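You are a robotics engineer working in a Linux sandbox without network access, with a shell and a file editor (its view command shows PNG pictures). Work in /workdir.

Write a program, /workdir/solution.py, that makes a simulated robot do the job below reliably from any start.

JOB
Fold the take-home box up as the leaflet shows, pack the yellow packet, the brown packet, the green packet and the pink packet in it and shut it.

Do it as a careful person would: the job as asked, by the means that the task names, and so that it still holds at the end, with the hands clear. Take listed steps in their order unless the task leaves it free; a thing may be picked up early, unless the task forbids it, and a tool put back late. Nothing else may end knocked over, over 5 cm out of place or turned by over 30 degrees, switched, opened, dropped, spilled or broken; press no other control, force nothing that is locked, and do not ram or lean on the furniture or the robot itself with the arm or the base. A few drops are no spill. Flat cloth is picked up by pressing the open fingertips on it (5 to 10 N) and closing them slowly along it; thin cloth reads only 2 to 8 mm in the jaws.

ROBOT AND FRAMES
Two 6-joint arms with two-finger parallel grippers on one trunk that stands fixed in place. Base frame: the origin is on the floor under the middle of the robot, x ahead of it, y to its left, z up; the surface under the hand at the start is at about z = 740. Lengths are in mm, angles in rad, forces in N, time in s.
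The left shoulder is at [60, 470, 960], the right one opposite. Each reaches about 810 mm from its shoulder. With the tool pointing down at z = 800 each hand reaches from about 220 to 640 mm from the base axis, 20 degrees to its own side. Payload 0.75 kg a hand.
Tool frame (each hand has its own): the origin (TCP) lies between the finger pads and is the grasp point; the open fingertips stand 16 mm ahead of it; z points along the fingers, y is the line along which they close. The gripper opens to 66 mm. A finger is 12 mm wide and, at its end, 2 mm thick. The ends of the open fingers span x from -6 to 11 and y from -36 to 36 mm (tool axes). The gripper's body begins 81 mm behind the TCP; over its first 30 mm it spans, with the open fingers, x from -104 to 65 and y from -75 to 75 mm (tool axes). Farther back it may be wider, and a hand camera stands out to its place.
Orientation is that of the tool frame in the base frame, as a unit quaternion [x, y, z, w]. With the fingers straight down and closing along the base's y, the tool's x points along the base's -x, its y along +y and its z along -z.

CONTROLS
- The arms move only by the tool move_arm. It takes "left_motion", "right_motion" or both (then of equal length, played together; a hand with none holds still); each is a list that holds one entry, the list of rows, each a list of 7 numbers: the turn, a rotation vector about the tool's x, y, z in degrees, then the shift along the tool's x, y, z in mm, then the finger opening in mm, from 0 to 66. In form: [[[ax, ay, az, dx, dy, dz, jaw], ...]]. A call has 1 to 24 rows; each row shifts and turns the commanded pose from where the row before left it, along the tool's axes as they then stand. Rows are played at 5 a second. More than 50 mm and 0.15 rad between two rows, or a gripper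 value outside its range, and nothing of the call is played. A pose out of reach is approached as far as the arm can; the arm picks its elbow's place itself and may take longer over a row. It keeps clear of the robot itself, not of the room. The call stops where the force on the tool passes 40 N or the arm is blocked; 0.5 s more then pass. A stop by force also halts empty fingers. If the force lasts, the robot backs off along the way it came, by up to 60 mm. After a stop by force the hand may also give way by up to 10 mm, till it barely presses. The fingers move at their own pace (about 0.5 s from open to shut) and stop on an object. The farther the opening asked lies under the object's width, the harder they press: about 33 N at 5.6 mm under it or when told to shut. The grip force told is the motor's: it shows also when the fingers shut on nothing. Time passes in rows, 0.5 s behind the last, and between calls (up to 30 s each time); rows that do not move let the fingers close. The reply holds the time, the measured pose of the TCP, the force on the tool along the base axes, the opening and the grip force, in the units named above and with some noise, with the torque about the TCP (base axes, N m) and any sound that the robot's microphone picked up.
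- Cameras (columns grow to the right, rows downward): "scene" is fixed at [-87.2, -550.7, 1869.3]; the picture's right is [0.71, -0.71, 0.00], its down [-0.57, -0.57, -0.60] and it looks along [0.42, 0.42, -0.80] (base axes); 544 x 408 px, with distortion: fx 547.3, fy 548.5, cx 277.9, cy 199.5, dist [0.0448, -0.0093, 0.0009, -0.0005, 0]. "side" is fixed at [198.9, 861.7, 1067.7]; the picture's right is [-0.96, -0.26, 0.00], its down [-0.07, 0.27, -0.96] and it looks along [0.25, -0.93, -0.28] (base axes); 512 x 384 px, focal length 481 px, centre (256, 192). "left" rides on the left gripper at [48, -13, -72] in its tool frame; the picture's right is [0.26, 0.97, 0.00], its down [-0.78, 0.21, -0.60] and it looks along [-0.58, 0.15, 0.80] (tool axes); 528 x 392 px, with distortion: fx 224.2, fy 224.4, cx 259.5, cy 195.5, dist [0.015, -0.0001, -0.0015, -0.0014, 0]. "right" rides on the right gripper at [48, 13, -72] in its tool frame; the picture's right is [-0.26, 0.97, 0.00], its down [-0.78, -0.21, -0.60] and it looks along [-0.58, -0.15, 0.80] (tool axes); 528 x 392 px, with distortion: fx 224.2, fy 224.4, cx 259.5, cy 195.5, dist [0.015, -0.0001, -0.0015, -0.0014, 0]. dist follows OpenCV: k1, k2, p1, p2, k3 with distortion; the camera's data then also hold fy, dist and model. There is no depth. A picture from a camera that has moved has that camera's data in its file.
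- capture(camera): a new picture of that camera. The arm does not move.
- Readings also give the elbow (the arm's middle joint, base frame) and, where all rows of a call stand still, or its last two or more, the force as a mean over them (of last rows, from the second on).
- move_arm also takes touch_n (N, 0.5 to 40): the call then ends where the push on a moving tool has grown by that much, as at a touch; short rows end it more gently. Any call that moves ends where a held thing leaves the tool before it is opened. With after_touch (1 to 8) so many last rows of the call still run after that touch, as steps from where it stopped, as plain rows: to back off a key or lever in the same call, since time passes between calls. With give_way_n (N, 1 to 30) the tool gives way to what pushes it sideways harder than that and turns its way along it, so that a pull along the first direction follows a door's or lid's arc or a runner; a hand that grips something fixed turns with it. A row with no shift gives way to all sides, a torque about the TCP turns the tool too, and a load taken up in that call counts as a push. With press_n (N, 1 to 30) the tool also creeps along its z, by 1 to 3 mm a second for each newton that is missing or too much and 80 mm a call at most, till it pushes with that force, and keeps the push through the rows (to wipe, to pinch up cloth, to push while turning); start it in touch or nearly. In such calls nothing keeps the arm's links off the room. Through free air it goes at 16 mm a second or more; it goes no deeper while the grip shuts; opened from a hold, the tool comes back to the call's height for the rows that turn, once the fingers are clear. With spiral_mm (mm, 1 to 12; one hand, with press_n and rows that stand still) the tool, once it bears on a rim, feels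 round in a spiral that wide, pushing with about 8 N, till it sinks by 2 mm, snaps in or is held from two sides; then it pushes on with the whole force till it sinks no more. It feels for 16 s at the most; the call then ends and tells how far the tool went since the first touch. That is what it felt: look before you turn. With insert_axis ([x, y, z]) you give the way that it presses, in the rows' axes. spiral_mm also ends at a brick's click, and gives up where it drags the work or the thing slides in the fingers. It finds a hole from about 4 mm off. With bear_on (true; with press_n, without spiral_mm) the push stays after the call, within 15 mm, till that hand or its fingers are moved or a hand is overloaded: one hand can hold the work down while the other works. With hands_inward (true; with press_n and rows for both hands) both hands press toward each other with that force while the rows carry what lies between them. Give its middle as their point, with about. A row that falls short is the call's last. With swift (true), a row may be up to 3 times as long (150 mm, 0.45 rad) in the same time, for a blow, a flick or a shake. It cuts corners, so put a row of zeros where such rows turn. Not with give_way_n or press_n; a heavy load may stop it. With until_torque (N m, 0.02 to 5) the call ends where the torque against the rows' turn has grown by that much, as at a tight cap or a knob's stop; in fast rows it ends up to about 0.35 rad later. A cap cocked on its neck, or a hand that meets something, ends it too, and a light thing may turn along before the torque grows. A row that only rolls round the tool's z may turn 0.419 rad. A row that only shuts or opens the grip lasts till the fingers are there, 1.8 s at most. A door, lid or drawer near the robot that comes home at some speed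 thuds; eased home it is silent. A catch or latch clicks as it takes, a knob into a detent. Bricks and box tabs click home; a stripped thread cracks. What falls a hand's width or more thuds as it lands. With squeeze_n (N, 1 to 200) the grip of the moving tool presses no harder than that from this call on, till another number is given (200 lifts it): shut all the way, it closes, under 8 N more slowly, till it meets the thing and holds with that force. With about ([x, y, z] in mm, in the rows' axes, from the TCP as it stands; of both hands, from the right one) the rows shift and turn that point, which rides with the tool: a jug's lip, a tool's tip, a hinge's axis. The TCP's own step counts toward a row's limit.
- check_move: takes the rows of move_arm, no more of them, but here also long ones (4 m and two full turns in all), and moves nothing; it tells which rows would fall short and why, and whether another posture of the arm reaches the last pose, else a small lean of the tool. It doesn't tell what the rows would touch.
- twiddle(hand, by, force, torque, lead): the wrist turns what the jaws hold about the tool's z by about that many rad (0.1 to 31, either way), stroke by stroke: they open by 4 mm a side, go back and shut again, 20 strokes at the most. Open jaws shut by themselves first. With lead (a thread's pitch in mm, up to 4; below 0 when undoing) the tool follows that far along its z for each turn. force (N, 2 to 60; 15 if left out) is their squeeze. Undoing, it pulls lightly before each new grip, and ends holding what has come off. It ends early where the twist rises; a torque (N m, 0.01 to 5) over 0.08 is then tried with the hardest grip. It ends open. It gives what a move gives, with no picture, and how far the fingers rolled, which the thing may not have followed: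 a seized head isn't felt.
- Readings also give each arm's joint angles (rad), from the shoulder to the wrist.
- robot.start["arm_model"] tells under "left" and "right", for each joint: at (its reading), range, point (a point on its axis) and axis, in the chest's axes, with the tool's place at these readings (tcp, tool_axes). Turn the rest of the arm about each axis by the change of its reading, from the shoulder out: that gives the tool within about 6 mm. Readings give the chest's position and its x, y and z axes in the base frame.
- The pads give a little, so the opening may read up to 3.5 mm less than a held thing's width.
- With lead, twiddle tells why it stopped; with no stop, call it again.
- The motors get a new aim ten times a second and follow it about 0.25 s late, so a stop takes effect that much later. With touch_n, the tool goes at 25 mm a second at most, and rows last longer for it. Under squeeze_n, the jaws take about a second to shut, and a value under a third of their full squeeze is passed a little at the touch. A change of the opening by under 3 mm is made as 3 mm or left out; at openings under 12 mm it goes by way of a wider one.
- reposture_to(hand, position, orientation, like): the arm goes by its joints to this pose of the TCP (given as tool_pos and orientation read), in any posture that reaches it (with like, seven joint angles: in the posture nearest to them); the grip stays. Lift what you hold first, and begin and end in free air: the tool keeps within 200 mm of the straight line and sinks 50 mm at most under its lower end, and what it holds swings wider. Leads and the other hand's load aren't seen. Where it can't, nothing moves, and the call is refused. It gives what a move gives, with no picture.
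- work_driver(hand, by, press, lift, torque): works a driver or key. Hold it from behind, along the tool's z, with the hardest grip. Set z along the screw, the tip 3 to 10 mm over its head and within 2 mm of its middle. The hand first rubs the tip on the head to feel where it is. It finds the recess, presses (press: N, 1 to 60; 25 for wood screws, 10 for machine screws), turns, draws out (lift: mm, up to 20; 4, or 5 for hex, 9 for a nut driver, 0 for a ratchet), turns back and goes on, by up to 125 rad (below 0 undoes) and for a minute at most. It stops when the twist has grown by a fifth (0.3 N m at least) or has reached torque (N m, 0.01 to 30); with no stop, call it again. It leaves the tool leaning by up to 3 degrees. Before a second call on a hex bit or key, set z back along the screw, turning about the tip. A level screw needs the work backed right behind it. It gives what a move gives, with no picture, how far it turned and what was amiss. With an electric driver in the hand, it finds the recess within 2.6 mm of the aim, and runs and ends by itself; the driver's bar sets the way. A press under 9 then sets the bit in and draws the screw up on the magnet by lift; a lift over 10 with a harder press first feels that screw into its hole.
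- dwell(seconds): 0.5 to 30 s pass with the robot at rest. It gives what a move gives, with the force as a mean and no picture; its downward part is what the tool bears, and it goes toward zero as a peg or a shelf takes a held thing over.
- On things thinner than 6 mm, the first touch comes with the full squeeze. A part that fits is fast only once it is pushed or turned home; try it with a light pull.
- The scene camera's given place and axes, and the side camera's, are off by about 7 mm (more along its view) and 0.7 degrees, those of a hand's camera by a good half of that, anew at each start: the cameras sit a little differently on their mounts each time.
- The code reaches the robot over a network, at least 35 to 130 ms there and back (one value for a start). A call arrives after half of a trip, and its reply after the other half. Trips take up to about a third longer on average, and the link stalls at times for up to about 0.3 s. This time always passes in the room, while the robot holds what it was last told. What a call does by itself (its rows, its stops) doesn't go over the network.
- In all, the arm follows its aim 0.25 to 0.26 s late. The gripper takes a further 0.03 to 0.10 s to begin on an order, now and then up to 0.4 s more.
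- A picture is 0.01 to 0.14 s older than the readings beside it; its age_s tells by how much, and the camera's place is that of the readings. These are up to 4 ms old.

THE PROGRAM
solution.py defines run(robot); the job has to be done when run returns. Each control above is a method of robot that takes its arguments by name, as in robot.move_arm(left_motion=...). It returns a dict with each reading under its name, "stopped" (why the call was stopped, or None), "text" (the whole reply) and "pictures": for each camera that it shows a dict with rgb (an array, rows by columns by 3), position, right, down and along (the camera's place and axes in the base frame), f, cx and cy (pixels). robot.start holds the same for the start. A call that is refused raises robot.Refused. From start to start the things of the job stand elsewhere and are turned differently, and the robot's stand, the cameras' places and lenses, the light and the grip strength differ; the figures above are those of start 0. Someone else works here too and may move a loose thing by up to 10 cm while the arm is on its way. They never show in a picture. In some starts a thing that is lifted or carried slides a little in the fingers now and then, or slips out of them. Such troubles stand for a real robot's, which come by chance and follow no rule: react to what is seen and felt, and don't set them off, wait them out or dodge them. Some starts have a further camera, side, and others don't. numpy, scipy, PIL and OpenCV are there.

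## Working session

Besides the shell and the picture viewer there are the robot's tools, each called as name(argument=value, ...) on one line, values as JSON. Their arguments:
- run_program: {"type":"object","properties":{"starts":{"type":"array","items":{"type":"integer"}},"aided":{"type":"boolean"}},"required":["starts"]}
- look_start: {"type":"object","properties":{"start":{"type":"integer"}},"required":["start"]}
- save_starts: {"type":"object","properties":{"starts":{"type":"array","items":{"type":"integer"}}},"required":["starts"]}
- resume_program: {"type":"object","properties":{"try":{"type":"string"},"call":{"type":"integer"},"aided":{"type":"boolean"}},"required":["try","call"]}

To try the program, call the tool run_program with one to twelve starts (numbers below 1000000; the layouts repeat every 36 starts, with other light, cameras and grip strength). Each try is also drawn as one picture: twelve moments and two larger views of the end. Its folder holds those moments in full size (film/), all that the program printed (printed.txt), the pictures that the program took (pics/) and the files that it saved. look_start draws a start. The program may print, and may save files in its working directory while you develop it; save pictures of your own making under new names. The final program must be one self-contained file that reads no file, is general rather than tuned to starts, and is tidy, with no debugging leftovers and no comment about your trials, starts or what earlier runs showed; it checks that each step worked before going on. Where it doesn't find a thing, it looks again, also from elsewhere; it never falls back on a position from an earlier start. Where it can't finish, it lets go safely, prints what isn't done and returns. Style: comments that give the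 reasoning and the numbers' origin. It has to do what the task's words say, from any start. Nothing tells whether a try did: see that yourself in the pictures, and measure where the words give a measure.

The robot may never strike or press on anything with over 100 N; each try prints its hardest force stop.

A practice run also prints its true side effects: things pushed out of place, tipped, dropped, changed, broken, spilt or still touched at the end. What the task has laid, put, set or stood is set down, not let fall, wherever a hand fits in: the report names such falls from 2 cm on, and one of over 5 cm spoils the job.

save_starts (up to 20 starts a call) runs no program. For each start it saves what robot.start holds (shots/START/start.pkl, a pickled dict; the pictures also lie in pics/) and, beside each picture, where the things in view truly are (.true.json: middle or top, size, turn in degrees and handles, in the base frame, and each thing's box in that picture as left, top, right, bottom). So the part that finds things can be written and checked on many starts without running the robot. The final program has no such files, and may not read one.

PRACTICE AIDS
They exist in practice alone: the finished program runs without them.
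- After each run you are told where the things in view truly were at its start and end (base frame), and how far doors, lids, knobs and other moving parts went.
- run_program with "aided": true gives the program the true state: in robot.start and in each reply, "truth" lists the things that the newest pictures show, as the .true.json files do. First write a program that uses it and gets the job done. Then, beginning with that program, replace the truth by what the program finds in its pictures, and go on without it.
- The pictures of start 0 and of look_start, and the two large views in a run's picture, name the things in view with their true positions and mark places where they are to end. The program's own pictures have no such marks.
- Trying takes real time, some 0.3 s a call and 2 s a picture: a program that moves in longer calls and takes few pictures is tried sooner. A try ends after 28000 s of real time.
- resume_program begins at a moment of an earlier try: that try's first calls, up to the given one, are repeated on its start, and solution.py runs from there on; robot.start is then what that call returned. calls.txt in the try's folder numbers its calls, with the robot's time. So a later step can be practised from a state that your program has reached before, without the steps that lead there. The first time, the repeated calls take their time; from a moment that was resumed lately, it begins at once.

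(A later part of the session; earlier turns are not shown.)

```bash
cd /workdir && sed -n '1,/def find_table/p' src/6_things.py | head -150; cat src/8_plan.py | sed -n '1,125p'
```

```text
# -------------------------------------------------------------- packets, table and the leaflet

COLOURS = ['yellow', 'brown', 'green', 'pink']      # in the order that the job names them
# A packet is 136 x 30 x 24 mm: a rounded body whose ends are crimped flat.
PACKET = np.array([(a * x, b * y, c * z) for x, y, z in ((50, 15, 6), (50, 9, 12), (68, 15, 1))
                   for a in (-1, 1) for b in (-1, 1) for c in (-1, 1)], float)
PACKET_MIDDLE = 12.0
LEAFLET_HALF, LEAFLET_SLANT = 210.0, vec(np.sin(0.63), 0, np.cos(0.63))     # A3, leaning back


def kinds(view):
    """What each pixel shows, by its tone. Wood and card lie on the line green = 0.14 warm."""
    warm, green, light = view.tone.transpose(2, 0, 1)
    red = 0.14 * warm - green
    plain = abs(red) < 0.06
    return {'yellow': (warm > 0.75) & (red < -0.04),
            'brown': (red > 0.06) & (red < 0.23) & (light < -0.4) & (warm > 0.12),
            'green': (red < -0.15) & (warm < 0.6),
            'pink': red > 0.25,
            'wood': plain & (warm > 0.18) & (warm < 0.65) & (light > -0.8),
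            'paper': plain & (warm < 0.13) & (light > -0.7)}


def packet_votes(view, colour):
    """1 where the packet shows, -1 where it surely isn't, 0 where something may be hiding it."""
    kind = kinds(view)
    others = np.any([kind[c] for c in COLOURS if c != colour], axis=0)
    glare = view.tone[..., LIGHT] > 0.15
    # The flat top may mirror a lamp, so what the packet's colour encloses speaks for it too.
    patches = cv2.morphologyEx(kind[colour].astype(np.uint8), cv2.MORPH_OPEN, np.ones((3, 3)))
    enclosed = np.zeros_like(patches)
    for contour in cv2.findContours(patches, cv2.RETR_EXTERNAL, cv2.CHAIN_APPROX_SIMPLE)[0]:
        cv2.fillConvexPoly(enclosed, cv2.convexHull(contour), 1)
    rest = np.select([others, enclosed > 0, glare], [-0.3, 0.4, -0.3], -1) * view.clear
    return np.where(kind[colour], 1, rest).astype(np.float32)


class Outline:
    """Sums votes over the outline of a convex thing in a view, to a fraction of a pixel."""

    def __init__(self, view, votes):
        self.view, self.sums = view, np.cumsum(votes, axis=1)

    def __call__(self, points):
        """The sum of the votes and the outline's area."""
        if ((points - self.view.position) @ self.view.axes[:, 2]).min() < 5:
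            return 0.0, 1.0
        a = cv2.convexHull(self.view.pixels(points).astype(np.float32))[:, 0]
        b = np.roll(a, -1, axis=0)
        low, high = a[:, 1].min(), a[:, 1].max()
        rows = (low + (np.arange(64) + 0.5) / 64 * (high - low))[:, None]
        crosses = (a[:, 1] < rows) != (b[:, 1] < rows)
        columns = a[:, 0] + (rows - a[:, 1]) * (b - a)[:, 0] / np.where(crosses, (b - a)[:, 1], 1)
        ends = np.array([np.where(crosses, columns, 1e9).min(1), np.where(crosses, columns, -1e9).max(1)])
        at = np.dstack([np.clip(ends - 0.5, 0, self.sums.shape[1] - 1), [rows[:, 0]] * 2])
        left, right = sample(self.sums, at)
        return (right - left).mean() * (high - low), (ends[1] - ends[0]).mean() * (high - low)


def climb(score, start, steps):
    """The nearby parameters with the best score. A slight pull keeps in place what isn't seen."""
    simplex = np.vstack([np.zeros(len(start)), np.eye(len(start))])
    return start + steps * minimize(lambda x: 0.001 * x @ x - score(start + x * steps), simplex[0],
                                    method='Nelder-Mead',
                                    options={'initial_simplex': simplex, 'xatol': 0.03, 'fatol': 1e-3}).x


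def fit_outline(shape, start, steps, outlines):
    """The parameters with which shape() covers most votes, and the share covered in each view."""
    areas = np.array([outline(shape(start))[1] for outline in outlines])
    weights = np.sqrt(areas) / np.sqrt(areas).sum()     # a view counts by how finely it shows it

    def shares(x):
        return np.array([outline(shape(x))[0] for outline in outlines]) / areas

    best = climb(lambda x: weights @ shares(x), start, steps)
    return best, shares(best)


def packet_points(pose, floor=0.0):
    return Place(*pose).world(PACKET + UP * (PACKET_MIDDLE + floor))


def apart(pose, other):
    """About how far a packet's end lies from where it would in the other pose."""
    return norm((pose - other)[:2]) + abs(wrap(pose[2] - other[2], 180))


def table_grid(xs, ys, height=0.0):
    return np.stack(np.meshgrid(xs, ys, [TABLE + height], indexing='ij'), axis=-1)[:, :, 0]


def find_packet(colour, views, near=None, tray=None):
    """The packet's place on the table, or in a tray, and how much of it the best view shows."""
    votes, floor = [packet_votes(view, colour) for view in views], CARD if tray else 0.0
    # Seen from above at half its height, a packet is a bar of 136 x 30 mm: try that at all turns.
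    x, y, reach = (470, -60, 420) if near is None else (*near[:2], 200)
    steps = np.arange(-reach, reach + 1, 5.0)
    grid = table_grid(x + steps, y + steps, PACKET_MIDDLE + floor)
    seen = np.array([sample(v, view.pixels(grid)) for view, v in zip(views, votes)])
    plan = (np.maximum(seen, 0).max(0) + 0.3 * np.minimum(seen, 0).min(0)).astype(np.float32)
    if tray:        # its walls take on colour from the packets: next to pink they look brown
        plan[(abs(tray.local(grid)[..., :2]) > 84).any(-1)] = -0.3
    cells = table_grid(*[np.arange(-70, 71, 5.0)] * 2)
    best = -np.inf, None
    for yaw in range(0, 180, 10):
        bar = (abs(Place(0, 0, yaw).local(cells)[..., :2]) < [66, 14]).all(-1).astype(np.float32)
        scores = cv2.filter2D(plan, -1, bar / bar.sum(), borderType=cv2.BORDER_CONSTANT)
        if scores.max() > best[0]:
            best = scores.max(), vec(*grid.reshape(-1, 3)[scores.argmax(), :2], yaw)
    outlines = [Outline(view, v) for view, v in zip(views, votes)]
    pose, shares = fit_outline(lambda p: packet_points(p, floor), best[1], vec(5, 5, 5), outlines)
    return pose, shares.max()


def find_table(views, box):


# ---------------------------------------------------------------------------- planning grasps

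GRASP_HEIGHT = 9.0                  # under the packet's middle: from its shoulders it would pop out
# The hand behind the fingers, from the robot's description and its pictures: for the finger
# rail, the camera and the bulky camera mount, the middle and half sizes in the tool's axes,
# counted from the fingertips.
HAND_BLOCKS = np.array([[(0, 0, -110), (24, 75, 14)], [(48, 0, -92), (17, 29, 18)],
                        [(-64, 0, -138), (44, 23, 23)]])
HAND_CORNERS = (HAND_BLOCKS[:, None, 0] + HAND_BLOCKS[:, None, 1] * np.array(
    [(x, y, z) for x in (-1, 1) for y in (-1, 1) for z in (-1, 1)])).reshape(-1, 3)


def hand_gap(aim, points):
    """About how far the hand stays from the nearest of the points (in the room)."""
    local = (points - aim.tip) @ aim.axes
    x, out, up = local[:, 0], abs(local[:, 1]) - aim.jaw / 2, -local[:, 2]
    fingers = np.max([-up, up - 97, -6 - 0.4 * up - x, x - 5 - 0.25 * up, -out, out - 1.5 - 0.42 * up], axis=0)
    blocks = (abs(local[:, None] - HAND_BLOCKS[:, 0]) - HAND_BLOCKS[:, 1]).max(-1)
    table = (HAND_CORNERS @ aim.axes.T + aim.tip)[:, 2].min() - TABLE
    return min(fingers.min(initial=table), blocks.min(initial=table))


def packet_surface(pose):
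    """A packet as an obstacle: a little slimmer than it is, as a finger may nudge its flank."""
    return Place(*pose).world([(x, y, z) for x in range(-68, 69, 8) for y, z in
                               ((-13, 10), (-11, 20), (-6, 24), (6, 24), (11, 20), (13, 10))])


def box_rims(box):
    turns, shifts = box.frames()
    points = np.einsum('mij,mj->mi', turns[MARK_PANEL], MARK_AT) + shifts[MARK_PANEL]
    return points[points[:, 2] > TABLE + 8]


# How a packet is taken: the hand's lean along it, the jaws' skew to it and their tilt about it
# (shutting turns the packet square), how far from its middle, towards the hand, and the opening.
Grasp = namedtuple('Grasp', 'lean skew tilt offset opening')


def awkwardness(grasp):
    """How many mm of room for the fingers it is worth giving up to avoid such a grasp."""
    return (grasp.lean / 4 + abs(grasp.skew) + 2 * abs(grasp.tilt) + 1.5 * grasp.offset + 54 - grasp.opening) / 8


GRASPS = sorted(itertools.starmap(Grasp, itertools.product(
    (10, 20, 30, 38, 45), (0, -12, 12, -24, 24, -34, 34), (0, -14, 14), (0, 24), (54, 41))), key=awkwardness)


def grasp_aim(pose, end, grasp, jaw, floor=0.0):
    """The aim (in the room) at a packet, with the hand leaning to the one or the other end."""
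    place = Place(*pose[:2], pose[2] + end)
    return Aim(place.world(vec(grasp.offset, 0, floor + GRASP_HEIGHT)),
               place.axes @ turn(U, grasp.tilt) @ leaning(grasp.lean, grasp.skew), jaw)


def descent_gap(aim, obstacles):
    near = obstacles[np.linalg.norm(obstacles - aim.tip, axis=1) < 280]
    return min(hand_gap(aim._replace(tip=aim.tip + UP * h), near) for h in (0, 15, 40, 80))


def roll(arm, aim):
    """About how far the wrist is turned from the middle of its range."""
    return wrap(heading(aim.axes[:, 1]) - 90 - heading(aim.tip - arm.pivot[0]))


def stretch(arm, aim):
    """How far out from the shoulder the wrist is, which lies 216 mm behind the fingertips."""
    return norm((aim.tip - 216 * aim.axes[:, 2] - arm.pivot[0])[:2])


def can_reach(arm, aim):
    """Whether the arm gets to the aim with some play left in its joints."""
    if stretch(arm, aim) > 600:         # beyond this the shoulder is at its stop
        return False
    joints, miss = arm.posture(aim)
    return miss < 1 and abs(joints[3]) < 1.6 and joints[4] > 0.12 and abs(joints[5]) < 2.95


def ways_to_take(arm, pose, obstacles, plain=False):
    """For each lean the best grasp and its aim, the best of them first. 8 mm are room enough."""
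    best = {}
    for grasp, end in itertools.product(GRASPS, (0, 180)):
        needed = best.get(grasp.lean, (-99,))[0] + awkwardness(grasp) + 0.01
        if needed > 8 or plain and (grasp.offset or grasp.tilt or abs(grasp.skew) > 24 or grasp.lean > 38):
            continue
        aim = grasp_aim(pose, end, grasp, grasp.opening + abs(grasp.skew) / 3)
        gap = min(descent_gap(aim, obstacles), 8)
        worth = gap - max(stretch(arm, aim) - 555, 0) / 15      # stretched, the arm is less steady
        if gap > 1 and worth > needed and can_reach(arm, aim):
            best[grasp.lean] = worth - awkwardness(grasp), grasp, aim
    return [way[1:] for way in sorted(best.values(), key=lambda way: -way[0])]


def way_to_put(arm, grasp, take, pose, obstacles, floor=0.0):
    """The aim at which a packet that was taken so is set down with the least turning, or None."""
    aims = [grasp_aim(pose, end, grasp._replace(skew=0, tilt=0), 37.0, floor) for end in (0, 180)]
    # In the box a finger may brush a wall, which gives way. The left hand has to lean more there.
    least = {'right': -4, 'left': -6}[arm.name] if floor else 1
    for aim in sorted(aims, key=lambda aim: abs(roll(arm, aim) - roll(arm, take))):
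        if descent_gap(aim, obstacles) > least and can_reach(arm, aim):
            return aim
    return None


class Plan:
    """The free room on the table, as a map of distances from what is in the way."""
    CELL = 4.0
    CORNER = vec(150, -520)

    def __init__(self, shapes):
        free = np.ones((200, 200), np.uint8)
        for shape in shapes:
            cells = (np.asarray(shape)[:, :2] - self.CORNER) / self.CELL
            cv2.fillConvexPoly(free, cv2.convexHull(np.int32(np.round(cells))), 0)
        self.distance = np.minimum(cv2.distanceTransform(free, cv2.DIST_L2, 5), 999) * self.CELL

    def room(self, poses, half=58.0):
        """For packets at these poses, the gap between so much of their length and anything else."""
        poses = np.atleast_2d(poses)
        yaw = np.radians(poses[:, 2])
        spine = poses[:, None, :2] + np.linspace(-half, half, 7)[:, None] * np.c_[np.cos(yaw), np.sin(yaw)][:, None]
        return sample(self.distance, (spine - self.CORNER) / self.CELL).min(1) - 17
```

```bash
cd /workdir/runs/102_start7209/pics && python3 ../../../mont.py 3 1 617_left.png 618_right.png 619_scene.png 623_right.png 627_right.png 631_right.png; ls /workdir/v/m.png; ls -la /workdir/v/m.png v 2>/dev/null; cat /workdir/mont.py | head -20
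```

```text
/workdir/v/m.png
-rw-r--r-- 1 agent agent 1126608 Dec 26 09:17 /workdir/v/m.png
import sys
from PIL import Image, ImageDraw
import os
def mont(files,out,cols=3,scale=1.0,rot=True):
    ims=[]
    for f in files:
        im=Image.open(f).convert('RGB')
        if rot and (f.endswith('_left.png') or f.endswith('_right.png')): im=im.rotate(180)
        if scale!=1: im=im.resize((int(im.width*scale),int(im.height*scale)),Image.LANCZOS)
        ImageDraw.Draw(im).text((3,3),os.path.basename(f),fill=(255,0,0))
        ims.append(im)
    w=max(i.width for i in ims);h=max(i.height for i in ims)
    cols=min(cols,len(ims))
    W=Image.new('RGB',(w*cols,h*((len(ims)+cols-1)//cols)))
    for k,i in enumerate(ims): W.paste(i,(w*(k%cols),h*(k//cols)))
    W.save(out)
if __name__=='__main__':
    mont(sys.argv[3:],'v/m.png',int(sys.argv[1]),float(sys.argv[2]))Traceback (most recent call last):
  File "/workdir/runs/102_start7209/pics/../../../mont.py", line 18, in <module>
    mont(sys.argv[3:],'v/m.png',int(sys.argv[1]),float(sys.argv[2]))
    ~~~~^^^^^^^^^^^^^^^^^^^^^^^^^^^^^^^^^^^^^^^^^^^^^^^^^^^^^^^^^^^^
  File "/workdir/runs/102_start7209/pics/../../../mont.py", line 16, in mont
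    W.save(out)
    ~~~~~~^^^^^
    fp = builtins.open(filename, "w+b")
FileNotFoundError: [Errno 2] No such file or directory: 'v/m.png'
```

```bash
cd /workdir && P=runs/102_start7209/pics; python3 mont.py 3 1 $P/617_left.png $P/618_right.png $P/619_scene.png $P/623_right.png $P/627_right.png $P/631_right.png
```

```text
(no output)
```

View /workdir/v/m.png

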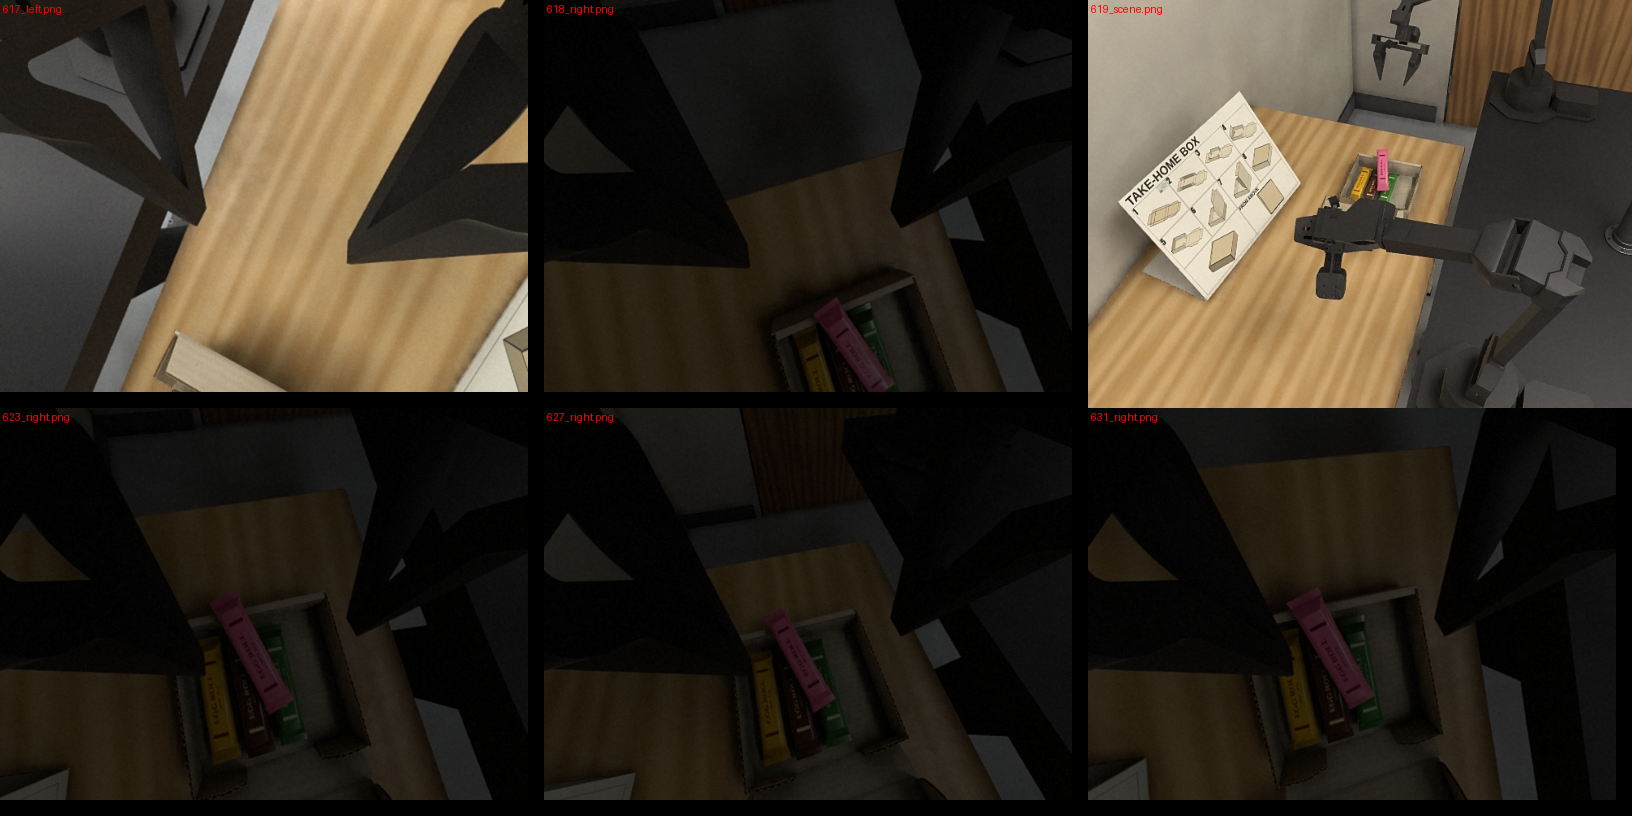

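```bash
cd /workdir && cat lib.py | cut -c1-200; grep -n "^class Place" -A22 src/1_base.py; sed -n '/^def parking_places/,/^def /p' src/8_plan.py | head -50; grep -n "self.packed\|self.packets\b" src/*.py | cut -c1-150 | wc -l; ls runs/094_start146 | grep pk_ | wc -l
```

```text
import glob,pickle,json,time,sys,os
os.environ['OPENBLAS_NUM_THREADS']='1'
for _f in sorted(glob.glob('/workdir/src/*.py')): exec(compile(open(_f).read(),_f,'exec'))
from truthutil import things,boxpose
np.set_printoptions(suppress=True,precision=2,linewidth=200)
def shot(s): return pickle.load(open(f'/workdir/shots/{s}/start.pkl','rb'))
def rgbof(view):
    L=(view.tone+view.white)@np.linalg.inv(np.float32([[1,-0.5,1/3],[0,1,1/3],[-1,-0.5,1/3]]))
    return np.clip(np.exp(L)-6,0,255).astype(np.uint8)
def draw(box,view,z=2,crop=None,label=''):
    im=rgbof(view); im[...,2]=np.where(view.clear<.5,np.maximum(im[...,2],110),im[...,2]); im=cv2.resize(im,None,fx=z,fy=z,interpolation=cv2.INTER_CUBIC)
    if box is not None:
        e=visible_edges(box,view); o,b=edge_offsets(view,e,1.0)
        for p,k in zip(e.pixels,b): cv2.circle(im,tuple(((p+.5)*z).round().astype(int).tolist()),1,(0,255,0) if k>.5 else (255,255,0) if k>.2 else (255,0,0),-1)
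    if crop:
        c=np.clip(((view.pixels(box.world(vec(0,60,0))))*z).astype(int)-np.array(crop)//2,0,np.array(im.shape[1::-1])-crop); im=im[c[1]:c[1]+crop[1],c[0]:c[0]+crop[0]]
    im=np.ascontiguousarray(im if view.camera=='scene' else im[::-1,::-1]); cv2.putText(im,label,(3,14),0,.5,(255,0,0),2); return im
def show(ims,cols,f='/workdir/v/m.png'):
    h=max(i.shape[0] for i in ims); w=max(i.shape[1] for i in ims); W=np.zeros((h*((len(ims)+cols-1)//cols),w*cols,3),np.uint8)
    for k,i in enumerate(ims): W[h*(k//cols):][:i.shape[0],w*(k%cols):][:,:i.shape[1]]=i
    cv2.imwrite(f,W[...,::-1])
from PIL import Image
def short(n): return ''.join(w[0] for w in n.split()) + ('g' if 'wing' in n else 'l' if n == 'flap' else '')
def mkbox(pose,angles): b=Box(*pose); b.angles=np.array(angles,float); return b
import functools
@functools.cache
def picmap(run):
    calls=[int(l.split()[0]) for l in open(f'/workdir/runs/{run}/calls.txt') if l.split()[-1]=='capture']
    pics=sorted((f[:-4] for f in glob.glob(f'/workdir/runs/{run}/pics/*.png') if '/000_' not in f),key=lambda f:int(f.split('/')[-1].split('_')[0]))
    return dict(zip(calls[::-1],pics[::-1]))
def mkview(run,r):
    f=picmap(run)[r['call']]; assert f.endswith(r['camera'])
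    p=json.load(open(f+'.json')); p['rgb']=np.array(Image.open(f+'.png').convert('RGB'))
    v=View(r['camera'],p); v.balance(r['white']-v.white); v.position,v.axes,v.told=r['position'],r['axes'],r['told']; return v
def loadlook(run,n):
    d=pickle.load(open(f'/workdir/runs/{run}/look_{n:03d}.pkl','rb'))
    d['V']=[mkview(run,r) for r in d['views']]; d['P']=mkbox(*d['prior']); d['G']=mkbox(*d['got'])
    if d['truth']: d['T']=mkbox(*d['truth'][:2]); d['T'].fresh=d['truth'][2]
    return d
def cmp(b,T): return ' '.join(f'{short(k)}={b[k]:.0f}'+(('' if abs(b[k]-T[k])<2.5 else f'({T[k]:.0f})'+'*'*int(abs(b[k]-T[k])>7)) if k in T.fresh else '?') for k in NAMES if abs(b[k])>=1 or abs(T[k])>
def unplain(x):
    if type(x) is dict and '__c' in x:
        o = object.__new__(globals()[x['__c']]); o.__dict__.update({k: unplain(v) for k, v in x.items() if k != '__c'}); return o
    if type(x) is dict and '__t' in x: return globals()[x['__t']](*[unplain(v) for v in x['v']])
    if type(x) in (list, tuple): return type(x)(unplain(v) for v in x)
    if type(x) is dict: return {k: unplain(v) for k, v in x.items()}
    return x
def loadjob(run,n):
    d=pickle.load(open(f'/workdir/runs/{run}/job_{n:03d}.pkl','rb')); job=object.__new__(Job); job.__dict__.update(unplain(d['job'])); job.cameras.arms={'left':job.left,'right':job.right}; return job
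83:class Place:
84-    """A frame that lies on the table: x, y and the turn about the vertical."""
85-
86-    def __init__(self, x, y, yaw):
87-        self.pose = vec(x, y, yaw)
88-
89-    @property
90-    def axes(self):
91-        return turn(UP, self.pose[2])
92-
93-    @property
94-    def origin(self):
95-        return vec(self.pose[0], self.pose[1], TABLE)
96-
97-    def world(self, points):
98-        return np.asarray(points, float) @ self.axes.T + self.origin
99-
100-    def local(self, points):
101-        return (points - self.origin) @ self.axes
def parking_places(shapes, movers, others, table, leaflet, shoulder):
    """Poses in which the first of the packets to be moved lies on the table, out of the way, and
    leaves places for the later ones. The handiest come first."""
    near, end = table
    off_table = Plan([rectangle(ROOM, 0, near + 2, -600, 600), rectangle(ROOM, 0, 1000, -600, end + 2)])
    fixed = Plan(shapes + [rectangle(Place(*leaflet), -10, 400, -LEAFLET_HALF - 10, LEAFLET_HALF + 10)])
    poses = np.array(list(itertools.product(range(220, 720, 8), range(-430, 200, 6), range(0, 180, 15))), float)
    # Each gap should be roomy, and has to be above nothing. A crimped end may overhang.
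    gaps = np.array([fixed.room(poses), off_table.room(poses, 36), off_table.room(poses) + 22])
    # The hand reaches farther where it can lean back along the packet.
    out = poses[:, :2] - shoulder[:2]
    spare = 560 + 115 * np.cos(np.radians(heading(out.T) - poses[:, 2])) ** 2 - np.linalg.norm(out, axis=1)
    fit = (gaps > 0).all(0) & (spare > 0)
    poses = poses[fit]
    plain_cost = (np.maximum([[12], [12], [34]] - gaps, 0).sum(0) + 0.1 * np.maximum(40 - spare, 0))[fit]

    def options(source, lying, count):
        packets = Plan([packet_points(pose) for pose in lying])
        their_fingers = Plan([rectangle(Place(*pose), -14, 14, -30, 30) for pose in lying])
        gaps = np.array([packets.room(poses) - 3, packets.room(poses, 12) - 15, their_fingers.room(poses)])
        cost = plain_cost + np.maximum(12 - gaps, 0).sum(0) + 0.01 * np.linalg.norm((poses - source)[:, :2], axis=1)
        cost[(gaps <= 0).any(0)] = np.inf
        for _ in range(count):      # the best ones that differ clearly
            if not np.isfinite(cost).any():
                return
            yield cost.min(), (pose := poses[cost.argmin()])
            cost[np.linalg.norm((poses - pose)[:, :2], axis=1) + abs(wrap(poses[:, 2] - pose[2], 180)) < 32] = np.inf

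    plans = [(0.0, [])]
    for k, source in enumerate(movers):
        plans = sorted(((cost + more, placed + [pose]) for cost, placed in plans
                        for more, pose in options(source, placed + movers[k + 1:] + others, 8 if k else 50)),
                       key=lambda plan: plan[0])[:50]
    return [vec(*pose) for pose in dict.fromkeys(tuple(placed[0]) for _, placed in plans)]
26
253
```

```bash
cd /workdir && ls && wc -l src/* && diff -rq src src_101; cat b.sh; sh b.sh clean; md5sum solution.py
```

```text
__pycache__
b.sh
chk.py
dev
drag.pkl
e.py
e1.py
ed.py
good_075.py
good_084.py
good_098.py
lg.py
lib.py
mont.py
pics
runs
shots
sm.sh
solution.py
src
src_083
src_092
src_096
src_101
start0
t1.py
t10.py
t11.py
t12.py
t13.py
t14.py
t15.py
t16.py
t17.py
t18.py
t19.py
t2.py
t20.py
t21.py
t22.py
t23.py
t24.py
t25.py
t26.py
t27.py
t28.py
t29.py
t3.py
t30.py
t31.py
t32.py
t33.py
t34.py
t35.py
t36.py
t4.py
t5.py
t6.py
t7.py
t8.py
t9.py
truthutil.py
v
   101 src/1_base.py
   149 src/2_box.py
   191 src/3_arm.py
   303 src/4_see.py
   124 src/5_cal.py
   156 src/6_things.py
   186 src/7_rig.py
   179 src/8_plan.py
   335 src/9a_table.py
   363 src/9b_fold.py
   413 src/9c_lid.py
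  2500 total
#!/bin/bash
# dev build: sh b.sh "OVERRIDE=True,STOP='pack'"     clean build: sh b.sh clean
cd /workdir
if [ "$1" = clean ]; then cat src/*.py > solution.py; else { cat src/*.py; echo; echo "CFGTEXT = '''CFG.update(dict($1))''' "; cat dev/hook.py; } > solution.py; fi
python3 -m py_compile solution.py && echo built
built
087f23cf88677d2f55b59f7fb61bf460  solution.py
```

```bash
cd /workdir && cat src/6_things.py
```

```text
# -------------------------------------------------------------- packets, table and the leaflet

COLOURS = ['yellow', 'brown', 'green', 'pink']      # in the order that the job names them
# A packet is 136 x 30 x 24 mm: a rounded body whose ends are crimped flat.
PACKET = np.array([(a * x, b * y, c * z) for x, y, z in ((50, 15, 6), (50, 9, 12), (68, 15, 1))
                   for a in (-1, 1) for b in (-1, 1) for c in (-1, 1)], float)
PACKET_MIDDLE = 12.0
LEAFLET_HALF, LEAFLET_SLANT = 210.0, vec(np.sin(0.63), 0, np.cos(0.63))     # A3, leaning back


def kinds(view):
    """What each pixel shows, by its tone. Wood and card lie on the line green = 0.14 warm."""
    warm, green, light = view.tone.transpose(2, 0, 1)
    red = 0.14 * warm - green
    plain = abs(red) < 0.06
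    return {'yellow': (warm > 0.75) & (red < -0.04),
            'brown': (red > 0.06) & (red < 0.23) & (light < -0.4) & (warm > 0.12),
            'green': (red < -0.15) & (warm < 0.6),
            'pink': red > 0.25,
            'wood': plain & (warm > 0.18) & (warm < 0.65) & (light > -0.8),
            'paper': plain & (warm < 0.13) & (light > -0.7)}


def packet_votes(view, colour):
    """1 where the packet shows, -1 where it surely isn't, 0 where something may be hiding it."""
    kind = kinds(view)
    others = np.any([kind[c] for c in COLOURS if c != colour], axis=0)
    glare = view.tone[..., LIGHT] > 0.15
    # The flat top may mirror a lamp, so what the packet's colour encloses speaks for it too.
    patches = cv2.morphologyEx(kind[colour].astype(np.uint8), cv2.MORPH_OPEN, np.ones((3, 3)))
    enclosed = np.zeros_like(patches)
    for contour in cv2.findContours(patches, cv2.RETR_EXTERNAL, cv2.CHAIN_APPROX_SIMPLE)[0]:
        cv2.fillConvexPoly(enclosed, cv2.convexHull(contour), 1)
    rest = np.select([others, enclosed > 0, glare], [-0.3, 0.4, -0.3], -1) * view.clear
    return np.where(kind[colour], 1, rest).astype(np.float32)


class Outline:
    """Sums votes over the outline of a convex thing in a view, to a fraction of a pixel."""

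    def __init__(self, view, votes):
        self.view, self.sums = view, np.cumsum(votes, axis=1)

    def __call__(self, points):
        """The sum of the votes and the outline's area."""
        if ((points - self.view.position) @ self.view.axes[:, 2]).min() < 5:
            return 0.0, 1.0
        a = cv2.convexHull(self.view.pixels(points).astype(np.float32))[:, 0]
        b = np.roll(a, -1, axis=0)
        low, high = a[:, 1].min(), a[:, 1].max()
        rows = (low + (np.arange(64) + 0.5) / 64 * (high - low))[:, None]
        crosses = (a[:, 1] < rows) != (b[:, 1] < rows)
        columns = a[:, 0] + (rows - a[:, 1]) * (b - a)[:, 0] / np.where(crosses, (b - a)[:, 1], 1)
        ends = np.array([np.where(crosses, columns, 1e9).min(1), np.where(crosses, columns, -1e9).max(1)])
        at = np.dstack([np.clip(ends - 0.5, 0, self.sums.shape[1] - 1), [rows[:, 0]] * 2])
        left, right = sample(self.sums, at)
        return (right - left).mean() * (high - low), (ends[1] - ends[0]).mean() * (high - low)


def climb(score, start, steps):
    """The nearby parameters with the best score. A slight pull keeps in place what isn't seen."""
    simplex = np.vstack([np.zeros(len(start)), np.eye(len(start))])
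    return start + steps * minimize(lambda x: 0.001 * x @ x - score(start + x * steps), simplex[0],
                                    method='Nelder-Mead',
                                    options={'initial_simplex': simplex, 'xatol': 0.03, 'fatol': 1e-3}).x


def fit_outline(shape, start, steps, outlines):
    """The parameters with which shape() covers most votes, and the share covered in each view."""
    areas = np.array([outline(shape(start))[1] for outline in outlines])
    weights = np.sqrt(areas) / np.sqrt(areas).sum()     # a view counts by how finely it shows it

    def shares(x):
        return np.array([outline(shape(x))[0] for outline in outlines]) / areas

    best = climb(lambda x: weights @ shares(x), start, steps)
    return best, shares(best)


def packet_points(pose, floor=0.0):
    return Place(*pose).world(PACKET + UP * (PACKET_MIDDLE + floor))


def apart(pose, other):
    """About how far a packet's end lies from where it would in the other pose."""
    return norm((pose - other)[:2]) + abs(wrap(pose[2] - other[2], 180))


def table_grid(xs, ys, height=0.0):
    return np.stack(np.meshgrid(xs, ys, [TABLE + height], indexing='ij'), axis=-1)[:, :, 0]


def find_packet(colour, views, near=None, tray=None):
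    """The packet's place on the table, or in a tray, and how much of it the best view shows."""
    votes, floor = [packet_votes(view, colour) for view in views], CARD if tray else 0.0
    # Seen from above at half its height, a packet is a bar of 136 x 30 mm: try that at all turns.
    x, y, reach = (470, -60, 420) if near is None else (*near[:2], 200)
    steps = np.arange(-reach, reach + 1, 5.0)
    grid = table_grid(x + steps, y + steps, PACKET_MIDDLE + floor)
    seen = np.array([sample(v, view.pixels(grid)) for view, v in zip(views, votes)])
    plan = (np.maximum(seen, 0).max(0) + 0.3 * np.minimum(seen, 0).min(0)).astype(np.float32)
    if tray:        # its walls take on colour from the packets: next to pink they look brown
        plan[(abs(tray.local(grid)[..., :2]) > 84).any(-1)] = -0.3
    cells = table_grid(*[np.arange(-70, 71, 5.0)] * 2)
    best = -np.inf, None
    for yaw in range(0, 180, 10):
        bar = (abs(Place(0, 0, yaw).local(cells)[..., :2]) < [66, 14]).all(-1).astype(np.float32)
        scores = cv2.filter2D(plan, -1, bar / bar.sum(), borderType=cv2.BORDER_CONSTANT)
        if scores.max() > best[0]:
            best = scores.max(), vec(*grid.reshape(-1, 3)[scores.argmax(), :2], yaw)
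    outlines = [Outline(view, v) for view, v in zip(views, votes)]
    pose, shares = fit_outline(lambda p: packet_points(p, floor), best[1], vec(5, 5, 5), outlines)
    return pose, shares.max()


def find_table(views, box):
    """The x of the table's near edge and the y of its right end: as far as wood is seen."""
    xs, ys = np.arange(520, 150, -2.0), np.arange(450, -520, -4.0)
    grid = table_grid(xs, ys)
    wood, covered = np.zeros((2, len(xs), len(ys)), bool)
    for view in views:
        kind, pixels = kinds(view), view.pixels(grid)
        # A camera beyond an edge would take the table's side for more of its top.
        fair = ((grid[..., :2] < view.position[:2]) | (grid[..., :2] > [330, -220])).all(-1)
        wood |= fair & (sample(kind['wood'].astype(np.float32), pixels) > 0.5)
        covered |= sample(np.any([kind[c] for c in COLOURS], axis=0).astype(np.float32), pixels) > 0.2
    covered |= (abs(box.local(grid)[..., :2] - [0, 75]) < [140, 258]).all(-1)
    votes = np.where(wood, 1, np.where(covered, 0.05, -0.3))
    near = xs[np.cumsum(votes[:, ys > -220].sum(1)).argmax()] - 1
    return near, ys[np.cumsum(votes[xs > near + 15].sum(0)).argmax()]


def leaflet_points(pose, ups, count=2):
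    return Place(*pose).world([LEAFLET_SLANT * up + V * v for up in ups
                               for v in np.linspace(-LEAFLET_HALF, LEAFLET_HALF, count)])


def find_leaflet(views, box):
    """The middle of the leaflet's foot and its turn: paper above that line, wood before it."""
    outlines = []
    for view in views:
        kind = kinds(view)
        votes = kind['paper'] - kind['wood'].astype(np.float32)
        for panel in box.outlines():
            cv2.fillConvexPoly(votes, np.int32(np.clip(view.pixels(panel), -9999, 9999)), -1)
        outlines.append(Outline(view, votes))

    def score(pose):
        sheet = leaflet_points(pose, (0, 70))
        before = Place(*pose).world([(x, y * LEAFLET_HALF, 0) for x in (-35, 0) for y in (-1, 1)])
        return sum(np.divide(*outline(sheet)) - np.divide(*outline(before)) for outline in outlines)

    start = max((vec(x, y, 0) for x in range(520, 800, 30) for y in range(-80, 361, 60)), key=score)
    return climb(score, start, vec(20, 40, 5))
```

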